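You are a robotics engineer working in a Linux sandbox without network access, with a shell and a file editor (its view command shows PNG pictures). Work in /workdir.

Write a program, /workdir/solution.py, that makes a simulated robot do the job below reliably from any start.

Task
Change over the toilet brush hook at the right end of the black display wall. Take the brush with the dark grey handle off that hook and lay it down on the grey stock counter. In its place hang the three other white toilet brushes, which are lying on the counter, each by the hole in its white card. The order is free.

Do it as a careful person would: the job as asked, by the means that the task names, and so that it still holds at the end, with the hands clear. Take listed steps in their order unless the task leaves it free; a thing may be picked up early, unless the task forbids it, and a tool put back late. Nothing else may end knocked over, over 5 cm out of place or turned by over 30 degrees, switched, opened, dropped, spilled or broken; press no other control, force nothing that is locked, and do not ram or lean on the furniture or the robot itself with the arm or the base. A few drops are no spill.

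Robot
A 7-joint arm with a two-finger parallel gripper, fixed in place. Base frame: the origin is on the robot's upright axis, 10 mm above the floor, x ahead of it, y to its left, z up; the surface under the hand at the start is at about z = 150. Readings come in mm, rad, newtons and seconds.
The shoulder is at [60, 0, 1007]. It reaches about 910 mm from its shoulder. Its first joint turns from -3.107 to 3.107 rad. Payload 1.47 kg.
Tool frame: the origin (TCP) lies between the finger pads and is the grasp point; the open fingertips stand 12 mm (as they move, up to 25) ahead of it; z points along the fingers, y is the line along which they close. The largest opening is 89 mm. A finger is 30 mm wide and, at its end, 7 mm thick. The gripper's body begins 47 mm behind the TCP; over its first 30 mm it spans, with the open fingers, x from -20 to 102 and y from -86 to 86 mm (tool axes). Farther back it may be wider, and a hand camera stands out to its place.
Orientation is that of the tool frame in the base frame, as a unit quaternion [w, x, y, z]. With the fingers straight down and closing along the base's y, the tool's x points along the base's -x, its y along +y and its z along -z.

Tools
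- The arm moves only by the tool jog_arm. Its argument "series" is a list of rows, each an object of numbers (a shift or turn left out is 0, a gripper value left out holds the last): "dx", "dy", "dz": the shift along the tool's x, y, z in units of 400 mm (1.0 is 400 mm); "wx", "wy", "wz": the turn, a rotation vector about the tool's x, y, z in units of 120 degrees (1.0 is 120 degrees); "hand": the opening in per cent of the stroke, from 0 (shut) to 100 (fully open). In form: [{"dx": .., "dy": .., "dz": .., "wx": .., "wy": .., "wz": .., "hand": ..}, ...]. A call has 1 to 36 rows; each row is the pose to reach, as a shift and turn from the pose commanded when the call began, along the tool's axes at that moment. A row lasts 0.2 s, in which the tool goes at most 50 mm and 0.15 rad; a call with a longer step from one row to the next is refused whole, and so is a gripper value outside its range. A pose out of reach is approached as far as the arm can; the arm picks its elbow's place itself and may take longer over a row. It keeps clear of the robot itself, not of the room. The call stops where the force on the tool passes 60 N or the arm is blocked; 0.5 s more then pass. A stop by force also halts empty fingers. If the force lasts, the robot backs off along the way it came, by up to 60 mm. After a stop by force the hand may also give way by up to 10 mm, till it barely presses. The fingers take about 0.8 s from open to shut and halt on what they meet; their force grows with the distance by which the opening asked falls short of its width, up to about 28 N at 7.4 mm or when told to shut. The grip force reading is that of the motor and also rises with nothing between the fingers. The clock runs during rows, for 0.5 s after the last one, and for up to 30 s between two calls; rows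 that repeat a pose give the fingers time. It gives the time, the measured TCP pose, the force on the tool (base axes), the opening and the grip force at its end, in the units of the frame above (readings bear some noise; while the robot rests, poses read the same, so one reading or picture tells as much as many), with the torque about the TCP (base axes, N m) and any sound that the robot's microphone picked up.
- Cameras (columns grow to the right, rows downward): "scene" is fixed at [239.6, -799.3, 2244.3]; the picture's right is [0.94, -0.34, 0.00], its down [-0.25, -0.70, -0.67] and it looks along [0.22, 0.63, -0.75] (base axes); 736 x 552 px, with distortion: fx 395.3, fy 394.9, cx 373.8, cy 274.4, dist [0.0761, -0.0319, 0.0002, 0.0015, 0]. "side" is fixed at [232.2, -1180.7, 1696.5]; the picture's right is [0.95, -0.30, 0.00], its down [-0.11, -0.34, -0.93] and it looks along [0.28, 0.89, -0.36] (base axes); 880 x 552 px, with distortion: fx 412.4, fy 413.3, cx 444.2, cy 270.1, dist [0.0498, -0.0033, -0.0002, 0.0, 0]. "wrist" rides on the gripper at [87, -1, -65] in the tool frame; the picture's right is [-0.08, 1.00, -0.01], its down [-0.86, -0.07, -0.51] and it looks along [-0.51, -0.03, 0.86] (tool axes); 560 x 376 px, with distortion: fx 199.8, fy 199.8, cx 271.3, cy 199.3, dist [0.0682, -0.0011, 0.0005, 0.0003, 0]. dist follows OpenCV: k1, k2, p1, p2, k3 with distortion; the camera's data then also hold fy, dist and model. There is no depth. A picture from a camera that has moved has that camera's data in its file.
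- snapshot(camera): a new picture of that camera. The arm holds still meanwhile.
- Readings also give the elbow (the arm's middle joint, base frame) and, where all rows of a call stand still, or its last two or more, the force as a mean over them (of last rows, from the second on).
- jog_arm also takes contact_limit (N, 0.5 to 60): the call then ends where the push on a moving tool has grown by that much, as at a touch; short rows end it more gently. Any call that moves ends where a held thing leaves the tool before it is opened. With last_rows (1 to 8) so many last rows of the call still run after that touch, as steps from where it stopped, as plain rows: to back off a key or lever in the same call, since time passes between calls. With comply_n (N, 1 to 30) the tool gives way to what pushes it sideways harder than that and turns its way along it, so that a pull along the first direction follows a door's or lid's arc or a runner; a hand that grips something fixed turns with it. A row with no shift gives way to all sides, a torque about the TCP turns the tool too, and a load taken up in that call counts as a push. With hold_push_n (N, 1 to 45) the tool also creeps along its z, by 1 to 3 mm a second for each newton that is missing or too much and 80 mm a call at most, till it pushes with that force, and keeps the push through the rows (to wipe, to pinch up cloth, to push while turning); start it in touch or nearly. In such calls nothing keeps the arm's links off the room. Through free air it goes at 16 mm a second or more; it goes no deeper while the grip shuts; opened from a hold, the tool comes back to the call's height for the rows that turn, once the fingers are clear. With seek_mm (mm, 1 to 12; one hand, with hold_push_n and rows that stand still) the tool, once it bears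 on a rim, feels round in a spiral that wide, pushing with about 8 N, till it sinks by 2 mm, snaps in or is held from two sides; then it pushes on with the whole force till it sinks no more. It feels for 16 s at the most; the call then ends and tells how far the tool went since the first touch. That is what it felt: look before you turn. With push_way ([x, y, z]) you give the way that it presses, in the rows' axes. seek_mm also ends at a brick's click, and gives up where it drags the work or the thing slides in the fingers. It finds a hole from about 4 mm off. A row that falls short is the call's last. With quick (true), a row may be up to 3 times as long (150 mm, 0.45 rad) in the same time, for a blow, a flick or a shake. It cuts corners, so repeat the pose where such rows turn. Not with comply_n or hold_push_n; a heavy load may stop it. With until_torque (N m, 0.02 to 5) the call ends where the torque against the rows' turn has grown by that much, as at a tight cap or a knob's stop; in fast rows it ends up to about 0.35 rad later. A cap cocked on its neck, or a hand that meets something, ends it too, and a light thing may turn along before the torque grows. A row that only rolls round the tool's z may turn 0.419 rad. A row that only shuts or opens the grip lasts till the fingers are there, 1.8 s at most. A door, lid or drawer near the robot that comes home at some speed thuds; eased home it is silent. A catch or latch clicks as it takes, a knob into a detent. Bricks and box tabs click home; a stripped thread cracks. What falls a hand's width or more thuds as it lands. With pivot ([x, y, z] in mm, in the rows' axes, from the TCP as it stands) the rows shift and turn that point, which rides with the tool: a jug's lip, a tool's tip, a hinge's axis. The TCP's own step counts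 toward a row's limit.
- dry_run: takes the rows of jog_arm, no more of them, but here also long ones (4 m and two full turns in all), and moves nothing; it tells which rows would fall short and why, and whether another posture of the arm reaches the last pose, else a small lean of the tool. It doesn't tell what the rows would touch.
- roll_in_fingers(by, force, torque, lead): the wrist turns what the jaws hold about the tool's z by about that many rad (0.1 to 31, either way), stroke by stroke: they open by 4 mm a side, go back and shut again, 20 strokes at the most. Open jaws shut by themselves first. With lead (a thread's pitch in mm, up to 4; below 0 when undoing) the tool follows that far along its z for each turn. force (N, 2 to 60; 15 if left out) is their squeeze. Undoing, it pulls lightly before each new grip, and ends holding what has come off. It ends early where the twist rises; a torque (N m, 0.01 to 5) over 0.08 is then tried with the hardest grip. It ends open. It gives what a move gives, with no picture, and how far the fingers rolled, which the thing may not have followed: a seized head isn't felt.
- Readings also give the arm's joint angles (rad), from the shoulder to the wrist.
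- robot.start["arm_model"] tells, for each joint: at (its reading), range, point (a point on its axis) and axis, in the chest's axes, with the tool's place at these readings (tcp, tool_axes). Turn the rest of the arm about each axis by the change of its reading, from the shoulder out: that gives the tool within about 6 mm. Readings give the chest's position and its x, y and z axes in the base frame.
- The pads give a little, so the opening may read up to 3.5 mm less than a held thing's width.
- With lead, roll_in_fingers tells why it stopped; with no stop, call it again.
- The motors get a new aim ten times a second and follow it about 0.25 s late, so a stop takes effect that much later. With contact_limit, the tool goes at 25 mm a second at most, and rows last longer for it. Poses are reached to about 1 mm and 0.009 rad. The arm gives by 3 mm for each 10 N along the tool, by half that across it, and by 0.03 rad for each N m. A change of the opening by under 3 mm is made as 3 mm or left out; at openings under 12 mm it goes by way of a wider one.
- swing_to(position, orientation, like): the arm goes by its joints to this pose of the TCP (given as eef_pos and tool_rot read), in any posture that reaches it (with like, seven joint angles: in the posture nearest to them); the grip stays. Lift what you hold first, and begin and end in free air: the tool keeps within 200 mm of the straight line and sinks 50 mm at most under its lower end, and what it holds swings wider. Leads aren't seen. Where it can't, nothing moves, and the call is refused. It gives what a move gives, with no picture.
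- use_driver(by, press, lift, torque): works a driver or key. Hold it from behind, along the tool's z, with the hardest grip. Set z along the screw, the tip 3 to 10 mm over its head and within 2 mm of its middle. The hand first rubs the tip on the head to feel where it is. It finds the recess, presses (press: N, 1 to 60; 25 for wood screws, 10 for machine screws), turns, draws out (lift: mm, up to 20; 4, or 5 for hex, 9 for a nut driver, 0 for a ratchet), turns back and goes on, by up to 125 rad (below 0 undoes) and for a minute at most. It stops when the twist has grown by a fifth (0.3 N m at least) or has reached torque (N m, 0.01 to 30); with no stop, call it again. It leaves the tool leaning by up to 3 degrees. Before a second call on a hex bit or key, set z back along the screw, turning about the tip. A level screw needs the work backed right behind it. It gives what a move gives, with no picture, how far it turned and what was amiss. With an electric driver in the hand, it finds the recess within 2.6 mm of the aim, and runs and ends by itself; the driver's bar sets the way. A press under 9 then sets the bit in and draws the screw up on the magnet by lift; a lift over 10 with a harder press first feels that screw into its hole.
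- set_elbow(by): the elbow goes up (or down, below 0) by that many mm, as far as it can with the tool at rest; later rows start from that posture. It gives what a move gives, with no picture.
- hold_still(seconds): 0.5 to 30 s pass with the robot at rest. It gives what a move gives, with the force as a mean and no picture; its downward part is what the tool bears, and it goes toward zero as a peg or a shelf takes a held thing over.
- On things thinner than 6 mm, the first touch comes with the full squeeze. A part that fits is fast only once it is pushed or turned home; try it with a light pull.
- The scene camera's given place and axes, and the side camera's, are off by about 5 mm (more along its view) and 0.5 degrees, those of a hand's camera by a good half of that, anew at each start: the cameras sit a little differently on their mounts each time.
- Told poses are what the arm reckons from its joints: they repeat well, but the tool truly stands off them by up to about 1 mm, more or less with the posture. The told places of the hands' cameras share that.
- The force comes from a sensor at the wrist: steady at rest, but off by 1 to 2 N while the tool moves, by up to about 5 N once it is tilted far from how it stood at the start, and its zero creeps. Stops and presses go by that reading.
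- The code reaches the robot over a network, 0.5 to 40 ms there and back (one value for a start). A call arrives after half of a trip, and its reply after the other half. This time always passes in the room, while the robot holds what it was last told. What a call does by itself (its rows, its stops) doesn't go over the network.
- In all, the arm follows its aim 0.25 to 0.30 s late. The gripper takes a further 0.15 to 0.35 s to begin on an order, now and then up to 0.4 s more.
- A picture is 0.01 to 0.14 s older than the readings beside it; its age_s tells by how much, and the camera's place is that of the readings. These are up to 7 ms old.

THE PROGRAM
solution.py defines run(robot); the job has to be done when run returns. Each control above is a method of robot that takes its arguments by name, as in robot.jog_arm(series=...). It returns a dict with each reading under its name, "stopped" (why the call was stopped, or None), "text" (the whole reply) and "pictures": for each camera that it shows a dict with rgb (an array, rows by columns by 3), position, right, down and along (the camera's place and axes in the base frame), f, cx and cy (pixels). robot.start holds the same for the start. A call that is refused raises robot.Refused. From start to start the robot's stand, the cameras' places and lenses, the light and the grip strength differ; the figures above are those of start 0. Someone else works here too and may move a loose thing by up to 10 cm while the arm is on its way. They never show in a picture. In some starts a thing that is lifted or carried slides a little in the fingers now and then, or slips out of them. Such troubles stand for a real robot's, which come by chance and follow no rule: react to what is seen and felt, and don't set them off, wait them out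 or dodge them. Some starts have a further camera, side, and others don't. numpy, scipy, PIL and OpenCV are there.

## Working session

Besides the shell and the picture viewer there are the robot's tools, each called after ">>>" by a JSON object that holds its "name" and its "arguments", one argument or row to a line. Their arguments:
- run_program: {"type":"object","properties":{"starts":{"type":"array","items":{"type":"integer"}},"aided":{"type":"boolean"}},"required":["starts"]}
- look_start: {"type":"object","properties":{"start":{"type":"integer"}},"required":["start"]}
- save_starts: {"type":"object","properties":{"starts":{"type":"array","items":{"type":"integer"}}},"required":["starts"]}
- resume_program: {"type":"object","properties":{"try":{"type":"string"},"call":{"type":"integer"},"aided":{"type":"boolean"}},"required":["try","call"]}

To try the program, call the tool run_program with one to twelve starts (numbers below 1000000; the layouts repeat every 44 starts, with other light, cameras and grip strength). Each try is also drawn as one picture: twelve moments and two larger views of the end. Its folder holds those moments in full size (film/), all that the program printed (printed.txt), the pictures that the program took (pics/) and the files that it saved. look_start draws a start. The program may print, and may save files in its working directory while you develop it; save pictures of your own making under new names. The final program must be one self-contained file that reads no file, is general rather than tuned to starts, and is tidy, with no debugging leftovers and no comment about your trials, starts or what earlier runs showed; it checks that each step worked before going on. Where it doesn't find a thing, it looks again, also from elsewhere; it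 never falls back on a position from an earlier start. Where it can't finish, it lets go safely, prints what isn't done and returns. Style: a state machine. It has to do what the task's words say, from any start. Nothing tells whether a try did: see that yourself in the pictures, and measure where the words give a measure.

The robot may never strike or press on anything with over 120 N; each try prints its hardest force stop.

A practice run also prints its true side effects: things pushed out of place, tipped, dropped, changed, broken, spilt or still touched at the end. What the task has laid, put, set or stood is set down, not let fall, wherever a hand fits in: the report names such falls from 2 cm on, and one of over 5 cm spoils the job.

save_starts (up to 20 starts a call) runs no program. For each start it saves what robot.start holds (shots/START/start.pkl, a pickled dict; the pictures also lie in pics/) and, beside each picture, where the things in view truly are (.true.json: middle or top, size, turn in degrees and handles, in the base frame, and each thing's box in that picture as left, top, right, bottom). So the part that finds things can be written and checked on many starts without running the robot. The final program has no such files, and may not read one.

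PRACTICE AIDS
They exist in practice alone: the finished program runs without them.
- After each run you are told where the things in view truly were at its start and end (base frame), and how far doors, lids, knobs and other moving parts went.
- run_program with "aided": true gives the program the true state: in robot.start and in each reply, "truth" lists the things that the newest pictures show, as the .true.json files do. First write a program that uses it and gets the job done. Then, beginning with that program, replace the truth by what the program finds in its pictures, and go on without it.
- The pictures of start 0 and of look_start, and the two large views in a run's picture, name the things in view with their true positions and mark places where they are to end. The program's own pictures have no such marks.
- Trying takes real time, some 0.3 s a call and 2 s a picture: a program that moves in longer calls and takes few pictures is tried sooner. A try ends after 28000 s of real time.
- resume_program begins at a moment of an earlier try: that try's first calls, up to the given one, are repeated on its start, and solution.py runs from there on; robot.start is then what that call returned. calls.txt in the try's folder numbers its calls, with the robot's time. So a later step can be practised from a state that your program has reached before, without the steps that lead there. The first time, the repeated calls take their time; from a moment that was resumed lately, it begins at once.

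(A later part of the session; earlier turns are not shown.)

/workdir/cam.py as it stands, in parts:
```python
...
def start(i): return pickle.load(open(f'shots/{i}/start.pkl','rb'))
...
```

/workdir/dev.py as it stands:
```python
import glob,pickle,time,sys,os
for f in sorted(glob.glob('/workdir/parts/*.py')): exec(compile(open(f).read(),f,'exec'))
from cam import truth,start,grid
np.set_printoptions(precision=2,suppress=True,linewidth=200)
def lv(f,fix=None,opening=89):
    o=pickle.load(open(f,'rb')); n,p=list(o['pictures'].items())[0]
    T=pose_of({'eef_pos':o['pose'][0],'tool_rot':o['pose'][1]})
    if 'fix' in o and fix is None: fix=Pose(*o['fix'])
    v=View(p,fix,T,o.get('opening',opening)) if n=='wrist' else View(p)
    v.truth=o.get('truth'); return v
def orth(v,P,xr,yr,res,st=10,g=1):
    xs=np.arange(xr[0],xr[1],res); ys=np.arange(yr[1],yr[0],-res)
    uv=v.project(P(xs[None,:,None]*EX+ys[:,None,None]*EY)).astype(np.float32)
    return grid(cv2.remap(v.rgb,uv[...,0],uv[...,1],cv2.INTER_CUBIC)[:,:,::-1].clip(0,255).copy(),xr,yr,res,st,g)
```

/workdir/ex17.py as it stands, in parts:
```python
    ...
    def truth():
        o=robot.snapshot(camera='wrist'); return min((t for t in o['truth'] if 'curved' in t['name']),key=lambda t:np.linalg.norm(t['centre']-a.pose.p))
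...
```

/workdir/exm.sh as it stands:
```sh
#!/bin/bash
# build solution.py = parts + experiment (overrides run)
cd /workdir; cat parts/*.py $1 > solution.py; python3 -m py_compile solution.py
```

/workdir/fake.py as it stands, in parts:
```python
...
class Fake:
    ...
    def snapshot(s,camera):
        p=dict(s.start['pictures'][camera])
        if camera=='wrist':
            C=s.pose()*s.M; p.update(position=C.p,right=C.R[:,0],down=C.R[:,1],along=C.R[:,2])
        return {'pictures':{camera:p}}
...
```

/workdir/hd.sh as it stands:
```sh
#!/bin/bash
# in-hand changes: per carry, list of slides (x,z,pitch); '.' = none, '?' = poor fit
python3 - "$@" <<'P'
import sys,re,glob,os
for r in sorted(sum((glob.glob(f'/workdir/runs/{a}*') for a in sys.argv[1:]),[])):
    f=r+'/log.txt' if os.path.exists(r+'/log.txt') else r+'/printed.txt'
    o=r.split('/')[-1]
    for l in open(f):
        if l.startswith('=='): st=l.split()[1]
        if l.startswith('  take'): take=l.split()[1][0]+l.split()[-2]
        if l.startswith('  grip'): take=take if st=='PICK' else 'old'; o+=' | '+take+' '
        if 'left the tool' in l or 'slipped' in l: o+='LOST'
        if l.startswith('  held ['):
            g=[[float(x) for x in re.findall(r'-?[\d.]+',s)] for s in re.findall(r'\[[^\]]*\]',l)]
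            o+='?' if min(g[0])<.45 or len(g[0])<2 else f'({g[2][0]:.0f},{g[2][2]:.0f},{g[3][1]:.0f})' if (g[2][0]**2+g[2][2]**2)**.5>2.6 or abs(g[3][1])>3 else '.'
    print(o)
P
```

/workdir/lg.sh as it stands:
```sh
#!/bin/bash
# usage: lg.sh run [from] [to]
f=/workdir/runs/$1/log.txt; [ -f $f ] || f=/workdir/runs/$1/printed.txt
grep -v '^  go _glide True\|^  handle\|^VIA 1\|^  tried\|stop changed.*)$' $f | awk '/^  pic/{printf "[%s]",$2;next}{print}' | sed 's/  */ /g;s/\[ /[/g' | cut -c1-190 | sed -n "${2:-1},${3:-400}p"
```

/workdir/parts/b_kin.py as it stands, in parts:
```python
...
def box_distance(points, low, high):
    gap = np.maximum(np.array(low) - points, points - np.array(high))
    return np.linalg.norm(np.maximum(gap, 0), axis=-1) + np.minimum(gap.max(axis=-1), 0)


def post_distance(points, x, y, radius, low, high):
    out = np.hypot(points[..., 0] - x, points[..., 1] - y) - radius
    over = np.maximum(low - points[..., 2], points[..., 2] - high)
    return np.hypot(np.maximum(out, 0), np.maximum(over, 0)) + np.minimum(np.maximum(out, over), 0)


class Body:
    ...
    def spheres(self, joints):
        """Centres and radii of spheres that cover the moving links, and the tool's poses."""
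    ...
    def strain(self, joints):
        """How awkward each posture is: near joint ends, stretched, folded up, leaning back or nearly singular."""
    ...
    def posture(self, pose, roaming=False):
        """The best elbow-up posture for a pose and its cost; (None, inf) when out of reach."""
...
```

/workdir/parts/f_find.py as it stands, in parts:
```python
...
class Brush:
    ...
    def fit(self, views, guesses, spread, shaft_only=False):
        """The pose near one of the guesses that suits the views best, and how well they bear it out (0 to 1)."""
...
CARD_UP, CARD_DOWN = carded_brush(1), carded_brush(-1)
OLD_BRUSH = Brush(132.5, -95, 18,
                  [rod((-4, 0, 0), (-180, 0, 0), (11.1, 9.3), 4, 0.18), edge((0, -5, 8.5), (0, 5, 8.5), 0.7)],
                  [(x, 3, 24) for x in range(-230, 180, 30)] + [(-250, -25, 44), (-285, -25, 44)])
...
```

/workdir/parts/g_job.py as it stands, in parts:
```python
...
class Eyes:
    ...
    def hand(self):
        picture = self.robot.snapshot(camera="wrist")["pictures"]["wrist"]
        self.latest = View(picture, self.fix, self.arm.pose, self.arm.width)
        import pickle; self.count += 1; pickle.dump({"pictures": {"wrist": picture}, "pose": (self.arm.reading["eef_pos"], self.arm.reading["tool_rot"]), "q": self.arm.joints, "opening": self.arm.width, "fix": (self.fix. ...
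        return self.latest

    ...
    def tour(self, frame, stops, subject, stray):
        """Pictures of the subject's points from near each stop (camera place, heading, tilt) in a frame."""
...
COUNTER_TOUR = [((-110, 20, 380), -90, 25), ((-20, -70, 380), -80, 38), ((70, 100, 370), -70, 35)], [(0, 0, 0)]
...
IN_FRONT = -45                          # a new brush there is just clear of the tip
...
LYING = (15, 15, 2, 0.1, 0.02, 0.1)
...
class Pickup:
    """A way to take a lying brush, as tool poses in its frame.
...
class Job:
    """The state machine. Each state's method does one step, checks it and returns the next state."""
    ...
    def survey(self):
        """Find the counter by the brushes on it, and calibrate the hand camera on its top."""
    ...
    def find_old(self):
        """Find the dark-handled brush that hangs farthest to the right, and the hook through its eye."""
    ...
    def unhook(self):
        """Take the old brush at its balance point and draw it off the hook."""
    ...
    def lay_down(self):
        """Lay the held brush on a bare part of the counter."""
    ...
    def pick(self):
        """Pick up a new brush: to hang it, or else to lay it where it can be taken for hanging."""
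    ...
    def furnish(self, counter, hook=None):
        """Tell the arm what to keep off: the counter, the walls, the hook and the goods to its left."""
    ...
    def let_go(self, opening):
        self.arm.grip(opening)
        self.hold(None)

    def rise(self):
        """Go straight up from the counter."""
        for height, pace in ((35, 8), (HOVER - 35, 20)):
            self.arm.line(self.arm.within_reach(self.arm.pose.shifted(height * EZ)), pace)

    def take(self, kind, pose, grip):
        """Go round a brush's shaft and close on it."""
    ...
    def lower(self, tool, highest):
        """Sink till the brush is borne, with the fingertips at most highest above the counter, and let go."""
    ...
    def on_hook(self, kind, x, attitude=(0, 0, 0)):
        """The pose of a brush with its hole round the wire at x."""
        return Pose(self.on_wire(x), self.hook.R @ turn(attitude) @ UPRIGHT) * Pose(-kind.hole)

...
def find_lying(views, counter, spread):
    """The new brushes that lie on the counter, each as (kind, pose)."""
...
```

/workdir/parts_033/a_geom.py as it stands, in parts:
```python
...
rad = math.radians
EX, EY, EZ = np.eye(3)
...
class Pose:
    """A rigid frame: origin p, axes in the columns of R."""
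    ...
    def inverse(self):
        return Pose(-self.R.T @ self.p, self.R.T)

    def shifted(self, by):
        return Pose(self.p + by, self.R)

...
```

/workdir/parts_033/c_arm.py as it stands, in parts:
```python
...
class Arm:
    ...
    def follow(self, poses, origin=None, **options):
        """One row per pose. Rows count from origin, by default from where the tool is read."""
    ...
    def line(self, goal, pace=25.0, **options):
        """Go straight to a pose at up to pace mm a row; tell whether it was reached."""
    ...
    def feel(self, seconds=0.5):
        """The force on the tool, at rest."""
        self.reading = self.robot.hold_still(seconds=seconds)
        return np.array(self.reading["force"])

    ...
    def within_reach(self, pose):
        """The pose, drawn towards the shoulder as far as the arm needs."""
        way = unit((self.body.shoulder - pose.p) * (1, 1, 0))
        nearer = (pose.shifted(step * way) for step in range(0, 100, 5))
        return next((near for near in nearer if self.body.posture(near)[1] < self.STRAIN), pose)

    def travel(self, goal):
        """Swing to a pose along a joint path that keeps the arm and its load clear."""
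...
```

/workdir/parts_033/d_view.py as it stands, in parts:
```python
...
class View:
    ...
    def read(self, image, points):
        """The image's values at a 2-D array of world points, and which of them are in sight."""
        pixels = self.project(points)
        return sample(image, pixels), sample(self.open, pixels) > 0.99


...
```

```bash
cd /workdir && cp -r parts parts_039; ./hd.sh 039; ./lg.sh 039_start214 | sed -n '/== UNHOOK/,/== MEASURE/p' | cut -c1-150; ./lg.sh 039_start6 | grep -A4 'take' | grep 'take\|held\|rocked' | head -8; ls runs/039_start214/map*
```

```text
039_start136 | old ???? | T0/48/34 (0,-4,-4)(-2,3,-4)... | T0/48/34 .??(-5,0,3).. | F0/0/0 ??? | F0/48/8 (2,-5,-2)(-12,7,-5)...
039_start15 | old ???? | T0/48/32 (1,-3,-1)(-1,4,1)(-1,3,1).. | T0/0/0 ??? | T0/48/32 (2,-3,-1)(-2,5,-2)... | F0/0/0 ??? | F0/48/4 (3,-5,-3)(-0,10,4)...
039_start184 | old ..(7,-6,0)(-6,0,-6) | T0/44/2 .(-8,3,1)(-3,1,0).. | T0/0/0 ??? | T0/44/2 .(5,4,1)(-0,4,2)(0,-3,-2). | F0/0/0 ??? | F0/40/-2 .(-3,4,3)...
039_start209 | old ..(7,1,3)(-4,-4,-6) | T0/44/-2 .(-1,4,-0)... | T0/0/0 ??? | T0/40/-2 .(-2,4,2)(1,-3,-1).. | F0/0/0 ??? | F0/40/-2 .(-1,3,1)(-5,-1,-2)..
039_start214 | old .(-3,-0,-0)?????(-2,-3,-2)??? | T0/48/12 .(-8,3,-4)... | T0/44/22 ?? | T0/44/22 ?? | T0/44/22 ?? | T0/44/22 ?? | T0/0/0 ??? | T0/48/12 .(-1,4,-2)?..
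039_start6 | old ..(10,-7,3)(-6,0,-4) | T0/44/-2 .(1,-3,-2). | T0/44/-2 .(-2,5,2)... | T0/0/0 ??? | T0/44/-2 .(1,-4,-2). | T0/44/-2 (2,-3,-1)(2,-5,-3). | T0/44/-2 (3,-2,-1)(1,-4,-2). | T0/44/-2 (2,-3,-1)(1,-3,-2). | T0/44/-2 (2,-3,-1)(1,-4,-2). | T0/44/-2 ..
== UNHOOK 84.5
[14] grip 19.6 [-0.5, -1.4, 1.2] 28.2
[15] held [0.96, 0.89] hole [199.4 0. 146.8] d [0. -0.9 -0.9] [0. -0.4 0.2] 19.6
 depth 23.38370442782474 [393. 277.7 1516.5] [0.8 0.5 5.1]
[16] held [0.96, 0.89] hole [197.3 0.7 144.3] d [-3.1 -1.3 -0.5] [0. -0.5 0.1] 19.6
== LAY_DOWN 109.2
[17][18][19][20] held [0.91, 0.0] hole [249.4 1.3 23.5] d [11. -1.9 0.4] [0. -34.9 0. ] 19.6
 held [0.86] hole [238.4 1. 25.7] d [2.2 -2. -6. ] [-0. -34.4 0.2] 19.6
 place [447.9 -607. 921.9] [-10. 0. 10.1]
[21] held [0.59] hole [193. 2.2 -112.7] d [-3.9 2.3 4.6] [0.2 -35.9 -0.9] 19.6
 SHORT [-48.48 -43.09 -32.55] [-0.01 -0. -0. ] [-0.68 1.1 -0.39 0.47 -0.28 1.76 -1.06]
 laid at 36.3 False [0.3, 0.6, -1.4]
 SHORT [-45.33 -41.07 -28. ] [-0.01 0.01 -0. ] [-0.7 1.15 -0.39 0.4 -0.26 1.78 -1.07]
 laid at 31.2 False [0.1, 0.6, -1.5]
 SHORT [-43.32 -40.92 -24.91] [-0. 0.01 -0. ] [-0.7 1.15 -0.4 0.4 -0.26 1.77 -1.07]
 laid at 27.6 False [0.1, 0.3, -1.3]
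LAY_DOWN: the brush does not come to rest on the counter's top
== LAY_DOWN 140.2
[22][23][24][25] held [0.71, 0.39] hole [197.2 0.1 -105.9] d [-0.3 -1. -1.2] [-0. 1.7 0.8] 19.2
 held [0.71] hole [197.4 0.2 -106.3] d [0. -0.9 -1.3] [-0. 1.6 0.7] 19.2
[26][27][28]LAY_DOWN: there is no room on the counter
== LAY_DOWN 168.4
[29][30][31][32] held [0.87, 0.5] hole [192.6 -13.4 -108.3] d [-2.4 0.7 -3.4] [0. -1.9 3.2] 18.1
[33][34][35]LAY_DOWN: there is no room on the counter
== LAY_DOWN 195.3
[36][37][38][39] held [0.14, 0.5] hole [187.9 12.4 -55.9] d [-30. -1.5 5.6] [0.1 11.6 -5.7] 14.1
 held [0.93] hole [166.7 1.5 -138.9] d [-0.1 -0.6 -0.3] [-0.3 -10.2 -3.6] 14.1
[40][41][42] place [412.7 -568. 921.9] [-10. 0. 30.1]
[43] held [0.94] hole [139.8 -0.2 -161.2] d [-0.7 -0.2 3.9] [0. -7.8 0.5] 14.1
 laid at 31.6 True [-0.6, 0.6, 2.3]
 laid at 31.6 True [-0.6, 0.6, 2.1]
 laid at 31.6 True [-0.5, 0.7, 2.4]
[44] old lies [483.5 -506. 924.2] [-0. -0.4 43.8] 0.9428571428571428
== MEASURE_HOOK 244.7
 take True [657.8 286. 919.8] [-1.1 0.5 48.8] 0/44/-2 True
 rocked [-0.7, -1.3, -0.4] True [0.2 0.01 0.1 2.32 1.53 0.39 -1.91] [93.]
 take True [623.4 261.8 920.3] [-1.4 0.5 48.9] 0/44/-2 True
 rocked [-0.3, -1.4, -0.9] True [0.35 -0.11 -0.08 2.46 1.52 0.41 -1.95] [93.]
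 take True [574.4 66. 920.4] [-0.3 0.5 -131. ] 0/0/0 False
 rocked [-0.4, 0.2, -0.7] True [0.28 0.53 -0.03 1.41 0.03 1.2 2.53] [93.]
 take True [653.3 290.6 920.7] [-1.3 0.6 53.5] 0/44/-2 True
 rocked [-0.7, -1.3, -0.8] True [0.14 0.03 0.12 2.3 1.45 0.48 -1.93] [93.]
runs/039_start214/map020.png
runs/039_start214/map025.png
runs/039_start214/map028.png
runs/039_start214/map032.png
runs/039_start214/map035.png
runs/039_start214/map039.png
runs/039_start214/map042.png
runs/039_start214/map089.png
```

```bash
cd /workdir && cat > t32.py <<'E'
exec(open('dev.py').read())
class Rb: pass
def why(b,q):
    c,r,_,_=b.spheres(q[None]); c=c[0]
    G={f'mast{k}':post_distance(c-b.chest,*p)-r for k,p in enumerate(b.MAST)}
    G.update({f'wall{k}':box_distance(f.inverse()(c),lo,hi)-r for k,(f,lo,hi) in enumerate(b.walls)})
    G['self']=np.r_[[999]*11,(np.linalg.norm(c[11:,None]-c[None,:6],axis=-1)-r[:6]).min(1)-r[11:]]
    L=sorted((g.min(),k,g.argmin()) for k,g in G.items())[:2]
    return ' '.join(f'{k}:{s}={g:.0f}' for g,k,s in L)+f' strain {b.strain(q[None])[0]:.1f}'
for i in map(int,sys.argv[1:]):
    r=Rb(); r.start=start(i); O,H,th=truth(i); F=Pose(O,H); j=Job(r); j.hook=F*Pose((-133,0,-3.7)); j.counter=F*Pose((-100,-640,-750)); j.furnish(j.counter,j.hook); b=j.arm.body
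    print(i,F.inverse()(b.shoulder).round(),F.inverse()(b.chest+(-100,170,0)).round())
    for t in (30,37,44):
        G=Pickup(-112,0,rad(t)).hold
        for a in ((13,0),(13,10),(7,10),(13,15)):
            q,c=b.posture(j.on_hook(CARD_UP,IN_FRONT,np.radians((0,*a)))*G); print(' ',t,a,round(c,1),q,q is None or why(b,q))
E
python3 t32.py 6 4
cat > ex18.py <<'E'
def run(robot):
    np.set_printoptions(precision=3, suppress=True, linewidth=200)
    import builtins; log = open("log.txt", "w"); globals()["print"] = lambda *a: builtins.print(*a, file=log, flush=True)
    j=Job(robot); a=j.arm; lower=j.lower
    def wrench(): return np.mean([np.r_[a.feel(),a.reading['ft_torque']] for _ in range(70)],axis=0)
    def weigh(tool,highest):
        top=a.pose; B=top*j.held; kind=j.kind; w1=wrench(); lower(tool,highest); a.line(top); w=w1-wrench()
        F,T=w[:3]@B.R,w[3:]@B.R; p=B.inverse()(top.p); T=T+np.cross(p,F)
        builtins.print(kind.face,'F',F,'com x,y',np.array([-T[1]/F[2],T[0]/F[2]])*0+(np.cross(F,w[3:]@B.R*1000)/(F@F)+p)[:2])
    j.lower=weigh
    j.survey(); j.find_old(); j.unhook(); j.lay_down()
    j.pickups={CARD_UP:[],CARD_DOWN:[]}
    j.pick(); j.lower(j.vacated*j.held.inverse(),25)
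E
./exm.sh ex18.py
```

```text
6 [-586. -296. -652.] [-563.  -63. -652.]
  30 (13, 0) 30.9 [ 2.46 -0.57 -0.3   2.18 -2.05  1.39  1.69] mast0:7=-38 wall4:8=92 strain 0.0
  30 (13, 10) 13.9 [ 2.37 -0.69 -0.3   2.25 -2.09  1.14  1.74] mast0:8=-11 mast1:13=89 strain 0.0
  30 (7, 10) 2.6 [ 2.74 -0.79 -0.6   2.29 -2.41  1.31  1.72] mast0:7=23 wall4:8=66 strain 0.4
  30 (13, 15) 12.5 [ 1.75 -0.67  0.    2.23 -2.03  0.7   1.95] mast0:8=-8 mast1:7=78 strain 0.0
  37 (13, 0) 24.4 [ 2.9  -0.71 -0.6   2.28 -2.37  1.63  1.63] mast0:7=-25 wall4:7=62 strain 2.8
  37 (13, 10) 10.6 [ 2.88 -0.88 -0.6   2.34 -2.44  1.45  1.64] mast0:8=2 wall4:8=66 strain 2.4
  37 (7, 10) 1.2 [ 2.65 -0.73 -0.6   2.32 -2.54  1.31  1.87] mast0:7=30 wall4:8=38 strain 0.1
  37 (13, 15) 7.4 [ 1.77 -0.65  0.    2.27 -2.24  0.8   2.14] mast0:8=4 wall4:8=73 strain 0.0
  44 (13, 0) 16.1 [ 2.8  -0.67 -0.6   2.32 -2.48  1.6   1.74] mast0:7=-13 wall4:8=35 strain 1.0
  44 (13, 10) 5.9 [ 2.76 -0.81 -0.6   2.37 -2.56  1.42  1.79] mast0:7=11 wall4:8=39 strain 0.6
  44 (7, 10) 4.7 [ 1.75 -0.5   0.    2.3  -2.51  1.12  2.35] wall4:8=13 mast0:6=19 strain 0.0
  44 (13, 15) 3.1 [ 2.72 -0.86 -0.6   2.39 -2.6   1.31  1.83] mast0:8=20 wall4:8=46 strain 0.3
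4 [-462. -229. -657.] [-604.  -43. -657.]
  30 (13, 0) 4.5 [ 2.44 -0.94 -0.3   2.43 -2.19  2.09  1.32] mast0:7=14 wall4:7=68 strain 0.2
  30 (13, 10) 2.9 [ 1.67 -1.01  0.    2.46 -1.85  1.37  1.52] mast0:8=28 wall4:8=95 strain 1.6
  30 (7, 10) 1.6 [ 1.39 -1.    0.    2.5  -1.98  1.12  1.7 ] mast0:8=66 wall4:8=66 strain 1.6
  30 (13, 15) 4.0 [ 1.54 -1.08  0.    2.48 -1.82  1.16  1.54] mast0:8=35 mast1:13=100 strain 3.6
  37 (13, 0) 2.2 [ 2.31 -0.96 -0.3   2.52 -2.28  1.99  1.38] mast0:7=27 wall4:7=46 strain 0.7
  37 (13, 10) 2.2 [ 1.58 -1.03  0.    2.53 -1.99  1.3   1.63] mast0:8=41 wall4:8=66 strain 2.2
  37 (7, 10) 1.9 [ 0.6  -1.08  0.3   2.49 -2.06  0.61  2.16] wall4:8=38 mast0:6=45 strain 1.7
  37 (13, 15) 4.1 [ 1.46 -1.09  0.    2.54 -1.98  1.1   1.68] mast0:8=47 wall4:8=73 strain 4.1
  44 (13, 0) 1.6 [ 1.62 -0.89  0.    2.54 -2.11  1.56  1.67] mast0:7=34 wall4:8=35 strain 1.0
  44 (13, 10) 2.9 [ 1.49 -1.03  0.    2.58 -2.14  1.27  1.76] wall4:8=39 mast0:8=57 strain 2.7
  44 (7, 10) 6.2 [ 0.67 -1.04  0.3   2.54 -2.24  0.8   2.31] wall4:8=13 mast0:6=50 strain 1.5
  44 (13, 15) 4.4 [ 1.39 -1.09  0.    2.59 -2.15  1.09  1.84] wall4:8=46 mast0:8=62 strain 4.4
```

>>> {"name": "run_program", "arguments": {
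  "starts": [21,181,186],
  "aided": true
}}

```text
start 21: the program ran to its end; ended at 488 s after 419 calls; force stops 0; side effects: none; picture: runs/040_start21/film.png
truly, at the start (base frame, mm): rim brush middle [418.0, 219.0, 1463.0], turned -93.0 degrees; orange-handled curved toilet brush middle [376.0, -487.0, 930.0], turned 87.0 degrees; brush hook top [527.0, 230.0, 1667.0], turned -93.0 degrees; orange-handled curved toilet brush middle [451.0, -320.0, 929.0], turned 87.0 degrees; brown-handled curved toilet brush middle [321.0, -392.0, 928.0], turned -93.0 degrees
truly, at the end (base frame, mm): rim brush middle [441.0, -611.0, 932.0], turned -84.0 degrees; orange-handled curved toilet brush middle [376.0, -487.0, 930.0], turned 87.0 degrees; brush hook top [527.0, 230.0, 1667.0], turned -93.0 degrees; orange-handled curved toilet brush middle [451.0, -320.0, 929.0], turned 87.0 degrees; brown-handled curved toilet brush middle [321.0, -391.0, 928.0], turned -93.0 degrees; top stock counter drawer middle [348.0, -503.0, 786.0], slid to 0.0 (shut 0.0, open 475.0); light switch rocker middle [707.0, -530.0, 1250.0], turned to 7.0 degrees (shut -7.0, open 7.0); rubber stamp middle [295.0, -784.0, 956.0], turned -70.0 degrees; second stock counter drawer middle [348.0, -503.0, 643.0], slid to 0.0 (shut 0.0, open 475.0); ink pad middle [478.0, -811.0, 925.0], turned -118.0 degrees
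truly, parts that move: light switch rocker turns from -7 (shut) to 7 (open) degrees: 7 at the start, 7 to 7 on the way, 7 at the end; top stock counter drawer slides from 0 (shut) to 475 (open) mm: 0 at the start, 0 to 0 on the way, 0 at the end; brush ticket holder turns from 0 (shut) to 80 (open) degrees: 0 at the start, 0 to 0 on the way, 0 at the end; squeegee ticket holder turns from 0 (shut) to 120 (open) degrees: 0 at the start, 0 to 0 on the way, 0 at the end; second squeegee ticket holder turns from 0 (shut) to 120 (open) degrees: 0 at the start, 0 to 0 on the way, 0 at the end; second stock counter drawer slides from 0 (shut) to 475 (open) mm: 0 at the start, 0 to 0 on the way, 0 at the end
0 F [ 0.046  0.356 -0.939] com x,y [-126.055   44.66 ]
1 F [-0.06  0.15 -0.95] com x,y [-124.33    18.112]

start 181: the program ran to its end; ended at 447 s after 404 calls; force stops 0; side effects: none; picture: runs/040_start181/film.png
truly, at the start (base frame, mm): rim brush middle [557.0, -244.0, 1447.0], turned -139.0 degrees; stock counter worktop top [-266.0, -993.0, 901.0], turned -139.0 degrees; orange-handled curved toilet brush middle [-12.0, -682.0, 913.0], turned 41.0 degrees; brush hook top [641.0, -316.0, 1650.0], turned -139.0 degrees; orange-handled curved toilet brush middle [191.0, -641.0, 912.0], turned 41.0 degrees; brown-handled curved toilet brush middle [67.0, -637.0, 912.0], turned -139.0 degrees
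truly, at the end (base frame, mm): rim brush middle [-76.0, -819.0, 915.0], turned -143.0 degrees; stock counter worktop top [-266.0, -993.0, 901.0], turned -139.0 degrees; orange-handled curved toilet brush middle [-12.0, -682.0, 913.0], turned 41.0 degrees; brush hook top [641.0, -316.0, 1650.0], turned -139.0 degrees; orange-handled curved toilet brush middle [191.0, -639.0, 912.0], turned 40.0 degrees; brown-handled curved toilet brush middle [67.0, -637.0, 912.0], turned -139.0 degrees; top stock counter drawer middle [-13.0, -693.0, 769.0], slid to 0.0 (shut 0.0, open 475.0); light switch rocker middle [216.0, -971.0, 1233.0], turned to 7.0 degrees (shut -7.0, open 7.0); rubber stamp middle [-166.0, -852.0, 939.0], turned -107.0 degrees
truly, parts that move: light switch rocker turns from -7 (shut) to 7 (open) degrees: 7 at the start, 7 to 7 on the way, 7 at the end; top stock counter drawer slides from 0 (shut) to 475 (open) mm: 0 at the start, 0 to 0 on the way, 0 at the end; brush ticket holder turns from 0 (shut) to 80 (open) degrees: 8.4 at the start, 8.4 to 8.4 on the way, 8.4 at the end; squeegee ticket holder turns from 0 (shut) to 120 (open) degrees: 0 at the start, 0 to 0 on the way, 0 at the end; second squeegee ticket holder turns from 0 (shut) to 120 (open) degrees: 0 at the start, 0 to 0 on the way, 0 at the end; second stock counter drawer slides from 0 (shut) to 475 (open) mm: 0 at the start, 0 to 0 on the way, 0 at the end
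0 F [-0.12   0.078 -1.013] com x,y [-135.991  -16.308]
1 F [-0.039  0.056 -1.277] com x,y [-107.447    7.106]

start 186: the program ran to its end; ended at 466 s after 416 calls; force stops 0; side effects: none; picture: runs/040_start186/film.png
truly, at the start (base frame, mm): rim brush middle [465.0, 148.0, 1464.0], turned -97.0 degrees; orange-handled curved toilet brush middle [376.0, -553.0, 931.0], turned 83.0 degrees; brush hook top [575.0, 151.0, 1667.0], turned -97.0 degrees; orange-handled curved toilet brush middle [463.0, -392.0, 929.0], turned 83.0 degrees; brown-handled curved toilet brush middle [327.0, -455.0, 929.0], turned -97.0 degrees
truly, at the end (base frame, mm): rim brush middle [388.0, -689.0, 933.0], turned -98.0 degrees; orange-handled curved toilet brush middle [376.0, -553.0, 931.0], turned 83.0 degrees; brush hook top [575.0, 151.0, 1667.0], turned -97.0 degrees; orange-handled curved toilet brush middle [463.0, -392.0, 929.0], turned 83.0 degrees; brown-handled curved toilet brush middle [327.0, -455.0, 929.0], turned -97.0 degrees; light switch rocker middle [703.0, -619.0, 1251.0], turned to 7.0 degrees (shut -7.0, open 7.0)
truly, parts that move: light switch rocker turns from -7 (shut) to 7 (open) degrees: 7 at the start, 7 to 7 on the way, 7 at the end; brush ticket holder turns from 0 (shut) to 80 (open) degrees: 0 at the start, 0 to 0 on the way, 0 at the end; squeegee ticket holder turns from 0 (shut) to 120 (open) degrees: 0 at the start, 0 to 0 on the way, 0 at the end; second squeegee ticket holder turns from 0 (shut) to 120 (open) degrees: 0 at the start, 0 to 0 on the way, 0 at the end
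0 F [-0.169  0.037 -1.376] com x,y [-146.373   -1.23 ]
1 F [-0.204  0.157 -1.001] com x,y [-137.927   20.102]
```

```bash
cd /workdir && cat > ex19.py <<'E'
def run(robot):
    np.set_printoptions(precision=0, suppress=True, linewidth=200)
    import builtins; log = open("log.txt", "w"); globals()["print"] = lambda *a: builtins.print(*a, file=log, flush=True)
    j=Job(robot); a=j.arm; j.survey()
    def truth(n):
        o=robot.snapshot(camera='wrist'); return min((t for t in o['truth'] if n in t['name']),key=lambda t:np.linalg.norm(t['centre']-a.pose.p))
    def test(kind,home,name,xs):
        out=[]
        for x in xs:
            grip=Pickup(x,0,0).close
            a.travel(a.within_reach((home*grip).shifted(150*EZ)))
            pose=kind.fit([j.eyes.hand()],[home],(10,10,2,0,.02,.1))[0]
            j.take(kind,pose,grip); t0=truth(name)['tilt']; j.rise(); top=a.pose; o=[truth(name)['tilt']-t0]
            for _ in range(4):
                if abs(o[-1])>10: break
                a.follow([top.shifted(50*(1-math.cos(k*math.pi/6))*EZ) for k in range(1,37)]); o.append(truth(name)['tilt']-t0)
            out.append(f"{x}:{o}")
            a.line((pose*grip).shifted(EZ),5); j.let_go(34); j.rise()
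        builtins.print(name,*out)
    brushes=find_lying(j.eyes.tour(j.counter,*COUNTER_TOUR,0),j.counter,LYING)
    kind,pose=min([b for b in brushes if b[0] is CARD_UP],key=lambda b:j.counter.inverse()(b[1].p)[0])
    test(kind,pose,'curved',(-100,-110,-118,-126,-134,-144))
    OLD_BRUSH.balance=-130
    j.find_old(); j.unhook(); j.lay_down()
    P=OLD_BRUSH.fit(j.eyes.tour(j.counter,*COUNTER_TOUR,0),[j.old_pose*Pose((x,y,0)) for x in (0,-15,15) for y in (0,-15,15)],(10,10,4,0,.03,.1))[0]
    builtins.print('old height',P.p[2]-j.counter.p[2],P(-130*EX)[2]-j.counter.p[2])
    test(OLD_BRUSH,P,'rim',(-100,-110,-120,-130,-140,-150))
E
./exm.sh ex19.py
```

```text
(no output)
```

>>> {"name": "run_program", "arguments": {
  "starts": [214,136],
  "aided": true
}}

```text
start 214: the program ran to its end; ended at 557 s after 360 calls; force stops 0; side effects: none; picture: runs/041_start214/film.png
truly, at the start (base frame, mm): rim brush middle [398.0, 259.0, 1449.0], turned -85.0 degrees; orange-handled curved toilet brush middle [457.0, -446.0, 916.0], turned 95.0 degrees; brush hook top [505.0, 285.0, 1653.0], turned -85.0 degrees; orange-handled curved toilet brush middle [508.0, -270.0, 915.0], turned 95.0 degrees; brown-handled curved toilet brush middle [389.0, -360.0, 914.0], turned -85.0 degrees
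truly, at the end (base frame, mm): rim brush middle [495.0, -595.0, 918.0], turned -82.0 degrees; orange-handled curved toilet brush middle [457.0, -446.0, 916.0], turned 95.0 degrees; brush hook top [505.0, 285.0, 1653.0], turned -85.0 degrees; orange-handled curved toilet brush middle [508.0, -270.0, 915.0], turned 95.0 degrees; brown-handled curved toilet brush middle [377.0, -360.0, 914.0], turned -86.0 degrees; rubber stamp middle [434.0, -748.0, 942.0], turned -38.0 degrees; delivery card middle [324.0, -805.0, 904.0], turned -81.0 degrees; top stock counter drawer middle [432.0, -466.0, 772.0], slid to 0.0 (shut 0.0, open 475.0); ink pad middle [648.0, -712.0, 911.0], turned -75.0 degrees; second stock counter drawer middle [432.0, -466.0, 629.0], slid to 0.0 (shut 0.0, open 475.0)
truly, parts that move: light switch rocker turns from -7 (shut) to 7 (open) degrees: 7 at the start, 7 to 7 on the way, 7 at the end; top stock counter drawer slides from 0 (shut) to 475 (open) mm: 0 at the start, 0 to 0 on the way, 0 at the end; second stock counter drawer slides from 0 (shut) to 475 (open) mm: 0 at the start, 0 to 0 on the way, 0 at the end; brush ticket holder turns from 0 (shut) to 80 (open) degrees: 11.3 at the start, 11.3 to 11.3 on the way, 11.3 at the end; squeegee ticket holder turns from 0 (shut) to 120 (open) degrees: 0 at the start, 0 to 0 on the way, 0 at the end; second squeegee ticket holder turns from 0 (shut) to 120 (open) degrees: 0 at the start, 0 to 0 on the way, 0 at the end
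curved -100:[1, -1, -1, -1, 0] -110:[1, 1, 1, 1, 1] -118:[1, 4, 7, 10, 15] -126:[2, 26] -134:[25] -144:[24]
old height 19.010375511618918 15.963130874968783
rim -100:[-3, -3, -3, -3, -3] -110:[-1, -1, -1, -1, -1] -120:[0, 0, -1, 0, 0] -130:[0, 0, 0, 0, 0] -140:[0, 0, 0, 0, 0] -150:[0, 0, 0, 0, 0]

start 136: the program crashed; ended at 531 s after 277 calls; force stops 0; side effects: the hand isn't clear of rim brush; picture: runs/041_start136/film.png
truly, at the start (base frame, mm): rim brush middle [389.0, 248.0, 1461.0], turned -84.0 degrees; stock counter worktop top [527.0, -856.0, 915.0], turned -84.0 degrees; orange-handled curved toilet brush middle [453.0, -455.0, 928.0], turned 96.0 degrees; brush hook top [496.0, 276.0, 1664.0], turned -84.0 degrees; orange-handled curved toilet brush middle [503.0, -279.0, 927.0], turned 95.0 degrees; brown-handled curved toilet brush middle [384.0, -370.0, 926.0], turned -84.0 degrees
truly, at the end (base frame, mm): rim brush middle [527.0, -572.0, 930.0], turned -70.0 degrees; stock counter worktop top [527.0, -856.0, 915.0], turned -84.0 degrees; orange-handled curved toilet brush middle [453.0, -455.0, 928.0], turned 96.0 degrees; brush hook top [496.0, 276.0, 1664.0], turned -84.0 degrees; orange-handled curved toilet brush middle [503.0, -279.0, 927.0], turned 95.0 degrees; brown-handled curved toilet brush middle [373.0, -369.0, 926.0], turned -86.0 degrees; rubber stamp middle [484.0, -713.0, 954.0], turned -40.0 degrees; top stock counter drawer middle [428.0, -476.0, 784.0], slid to 0.0 (shut 0.0, open 475.0); delivery card middle [322.0, -816.0, 916.0], turned -80.0 degrees; ink pad middle [628.0, -827.0, 923.0], turned -29.0 degrees; second stock counter drawer middle [428.0, -476.0, 641.0], slid to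 0.0 (shut 0.0, open 475.0); light switch rocker middle [787.0, -449.0, 1248.0], turned to 7.0 degrees (shut -7.0, open 7.0)
truly, parts that move: top stock counter drawer slides from 0 (shut) to 475 (open) mm: 0 at the start, 0 to 0 on the way, 0 at the end; light switch rocker turns from -7 (shut) to 7 (open) degrees: 7 at the start, 7 to 7 on the way, 7 at the end; second stock counter drawer slides from 0 (shut) to 475 (open) mm: 0 at the start, 0 to 0 on the way, 0 at the end; brush ticket holder turns from 0 (shut) to 80 (open) degrees: 0 at the start, 0 to 0 on the way, 0 at the end; squeegee ticket holder turns from 0 (shut) to 120 (open) degrees: 0 at the start, 0 to 0 on the way, 0 at the end; second squeegee ticket holder turns from 0 (shut) to 120 (open) degrees: 0 at the start, 0 to 0 on the way, 0 at the end
curved -100:[0, 0, 0, 0, 0] -110:[0, 1, 1, 1, 1] -118:[1, 2, 1, 2, 4] -126:[1, 1, 1, 1, 1] -134:[0, 0, 2, 1, 2] -144:[1, 6, 6, 6, 13]
old height 19.384199436431345 16.126973335751245
Traceback (most recent call last):
  File "solution.py", line 1482, in run
    test(OLD_BRUSH,P,'rim',(-100,-110,-120,-130,-140,-150))
    ~~~~^^^^^^^^^^^^^^^^^^^^^^^^^^^^^^^^^^^^^^^^^^^^^^^^^^^
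  File "solution.py", line 1468, in test
    j.take(kind,pose,grip); t0=truth(name)['tilt']; j.rise(); top=a.pose; o=[truth(name)['tilt']-t0]
    ~~~~~~^^^^^^^^^^^^^^^^
  File "solution.py", line 1228, in take
    raise Trouble("the fingers do not get round the shaft")
<run_path>.Trouble: the fingers do not get round the shaft
```

```bash
cd /workdir && python3 - <<'E'
s=open('ex19.py').read()
s=s.replace("grip=Pickup(x,0,0).close","pk=Pickup(x,0,rad(44)); grip=pk.close")
s=s.replace("t0=truth(name)['tilt']; j.rise()","a.follow([pose*g for g in pk.rocking]); t0=truth(name)['tilt']; j.rise()")
s=s.replace('f"{x}:{o}"','f"{x}:({t0}){o}"').replace("(pose*grip).shifted(EZ)","(pose*pk.end).shifted(EZ)")
s=s.replace("(-100,-110,-118,-126,-134,-144)","(-88,-96,-104,-112,-120,-128)")
s=s.replace("    OLD_BRUSH.balance=-130","    kind,pose=max([b for b in brushes if b[0] is CARD_UP],key=lambda b:j.counter.inverse()(b[1].p)[0]); test(kind,pose,'curved',(-88,-96,-104,-112,-120,-128))\n    OLD_BRUSH.balance=-130")
s=s.replace("(-100,-110,-120,-130,-140,-150)","(-100,-115,-130,-145,-160)")
open('ex20.py','w').write(s)
E
./exm.sh ex20.py; grep 'held\|laid' runs/041_start*/log.txt | cut -c1-150
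```

```text
runs/041_start136/log.txt:  held [0.95] hole [241.   3. 146.] d [0. 1. 0.] [ 0. -0. -0.] 18.8
runs/041_start136/log.txt:  held [0.95] hole [241.   2. 146.] d [0. 1. 0.] [ 0. -0. -0.] 18.8
runs/041_start136/log.txt:  held [0.64] hole [220.   5. 179.] d [ 0. -1. -5.] [-0.  7. -0.] 18.8
runs/041_start136/log.txt:  held [0.96] hole [224.   4. 173.] d [ 0. -0. -3.] [ 0. -2.  0.] 18.5
runs/041_start136/log.txt:  laid at -0.8 True [0.4, 0.0, 0.3]
runs/041_start214/log.txt:  held [0.95] hole [250.  -0. 128.] d [ 0. -1. -1.] [-0. -0.  0.] 18.9
runs/041_start214/log.txt:  held [0.95] hole [250.  -0. 127.] d [ 0. -1. -1.] [-0. -0.  0.] 18.9
runs/041_start214/log.txt:  held [0.88] hole [241.   1. 146.] d [ 0. -2. -7.] [ 0.  3. -0.] 18.9
runs/041_start214/log.txt:  held [0.91] hole [250.   2. 126.] d [ 0.  1. -0.] [ 0. -5. -0.] 18.9
runs/041_start214/log.txt:  laid at 0.8 True [-0.2, -0.6, -1.4]
```

>>> {"name": "run_program", "arguments": {
  "starts": [214],
  "aided": true
}}

```text
start 214: the program crashed; ended at 829 s after 494 calls; force stops 0; side effects: rim brush is still touched; picture: runs/042_start214/film.png
truly, at the start (base frame, mm): rim brush middle [398.0, 259.0, 1449.0], turned -85.0 degrees; orange-handled curved toilet brush middle [457.0, -446.0, 916.0], turned 95.0 degrees; brush hook top [505.0, 285.0, 1653.0], turned -85.0 degrees; orange-handled curved toilet brush middle [508.0, -270.0, 915.0], turned 95.0 degrees; brown-handled curved toilet brush middle [389.0, -360.0, 914.0], turned -85.0 degrees
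truly, at the end (base frame, mm): rim brush middle [525.0, -581.0, 1118.0], turned -73.0 degrees; stock counter worktop top [529.0, -847.0, 903.0], turned -85.0 degrees; orange-handled curved toilet brush middle [457.0, -446.0, 916.0], turned 95.0 degrees; brush hook top [505.0, 285.0, 1653.0], turned -85.0 degrees; orange-handled curved toilet brush middle [492.0, -269.0, 915.0], turned 95.0 degrees; brown-handled curved toilet brush middle [401.0, -355.0, 914.0], turned -86.0 degrees; rubber stamp middle [434.0, -748.0, 942.0], turned -38.0 degrees; delivery card middle [324.0, -805.0, 904.0], turned -81.0 degrees; ink pad middle [648.0, -712.0, 911.0], turned -75.0 degrees; top stock counter drawer middle [432.0, -466.0, 772.0], slid to 0.0 (shut 0.0, open 475.0); light switch rocker middle [791.0, -442.0, 1236.0], turned to 7.0 degrees (shut -7.0, open 7.0)
truly, parts that move: light switch rocker turns from -7 (shut) to 7 (open) degrees: 7 at the start, 7 to 7 on the way, 7 at the end; top stock counter drawer slides from 0 (shut) to 475 (open) mm: 0 at the start, 0 to 0 on the way, 0 at the end; second stock counter drawer slides from 0 (shut) to 475 (open) mm: 0 at the start, 0 to 0 on the way, 0 at the end; brush ticket holder turns from 0 (shut) to 80 (open) degrees: 11.3 at the start, 11.3 to 11.3 on the way, 11.3 at the end; squeegee ticket holder turns from 0 (shut) to 120 (open) degrees: 0 at the start, 0 to 0 on the way, 0 at the end; second squeegee ticket holder turns from 0 (shut) to 120 (open) degrees: 0 at the start, 0 to 0 on the way, 0 at the end
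curved -88:(85)[-1, -1, -3, -3, -5] -96:(85)[0, 0, 0, 0, 0] -104:(85)[0, 0, 0, 0, 0] -112:(84)[0, 0, 0, 0, -2] -120:(85)[0, 1, 0, 1, 0] -128:(85)[4, 4, 4, 4, 4]
curved -88:(85)[-20] -96:(85)[-1, -1, -2, -3, -4] -104:(85)[0, 0, -10, -12] -112:(85)[0, -4, -4, -5, -5] -120:(85)[-1, -1, 0, -2, -7] -128:(84)[0, 0, 0, 0, 0]
old height 19.878534993262974 16.81192930020029
Traceback (most recent call last):
  File "solution.py", line 1483, in run
    test(OLD_BRUSH,P,'rim',(-100,-115,-130,-145,-160))
    ~~~~^^^^^^^^^^^^^^^^^^^^^^^^^^^^^^^^^^^^^^^^^^^^^^
  File "solution.py", line 1471, in test
    a.follow([top.shifted(50*(1-math.cos(k*math.pi/6))*EZ) for k in range(1,37)]); o.append(truth(name)['tilt']-t0)
    ~~~~~~~~^^^^^^^^^^^^^^^^^^^^^^^^^^^^^^^^^^^^^^^^^^^^^^^^^^^^^^^^^^^^^^^^^^^^^
  File "solution.py", line 235, in follow
    self.reading = self.robot.jog_arm(series=rows, **options)
                   ~~~~~~~~~~~~~~~~~~^^^^^^^^^^^^^^^^^^^^^^^^
Refused: row 1 steps farther than a row can; nothing moved
```

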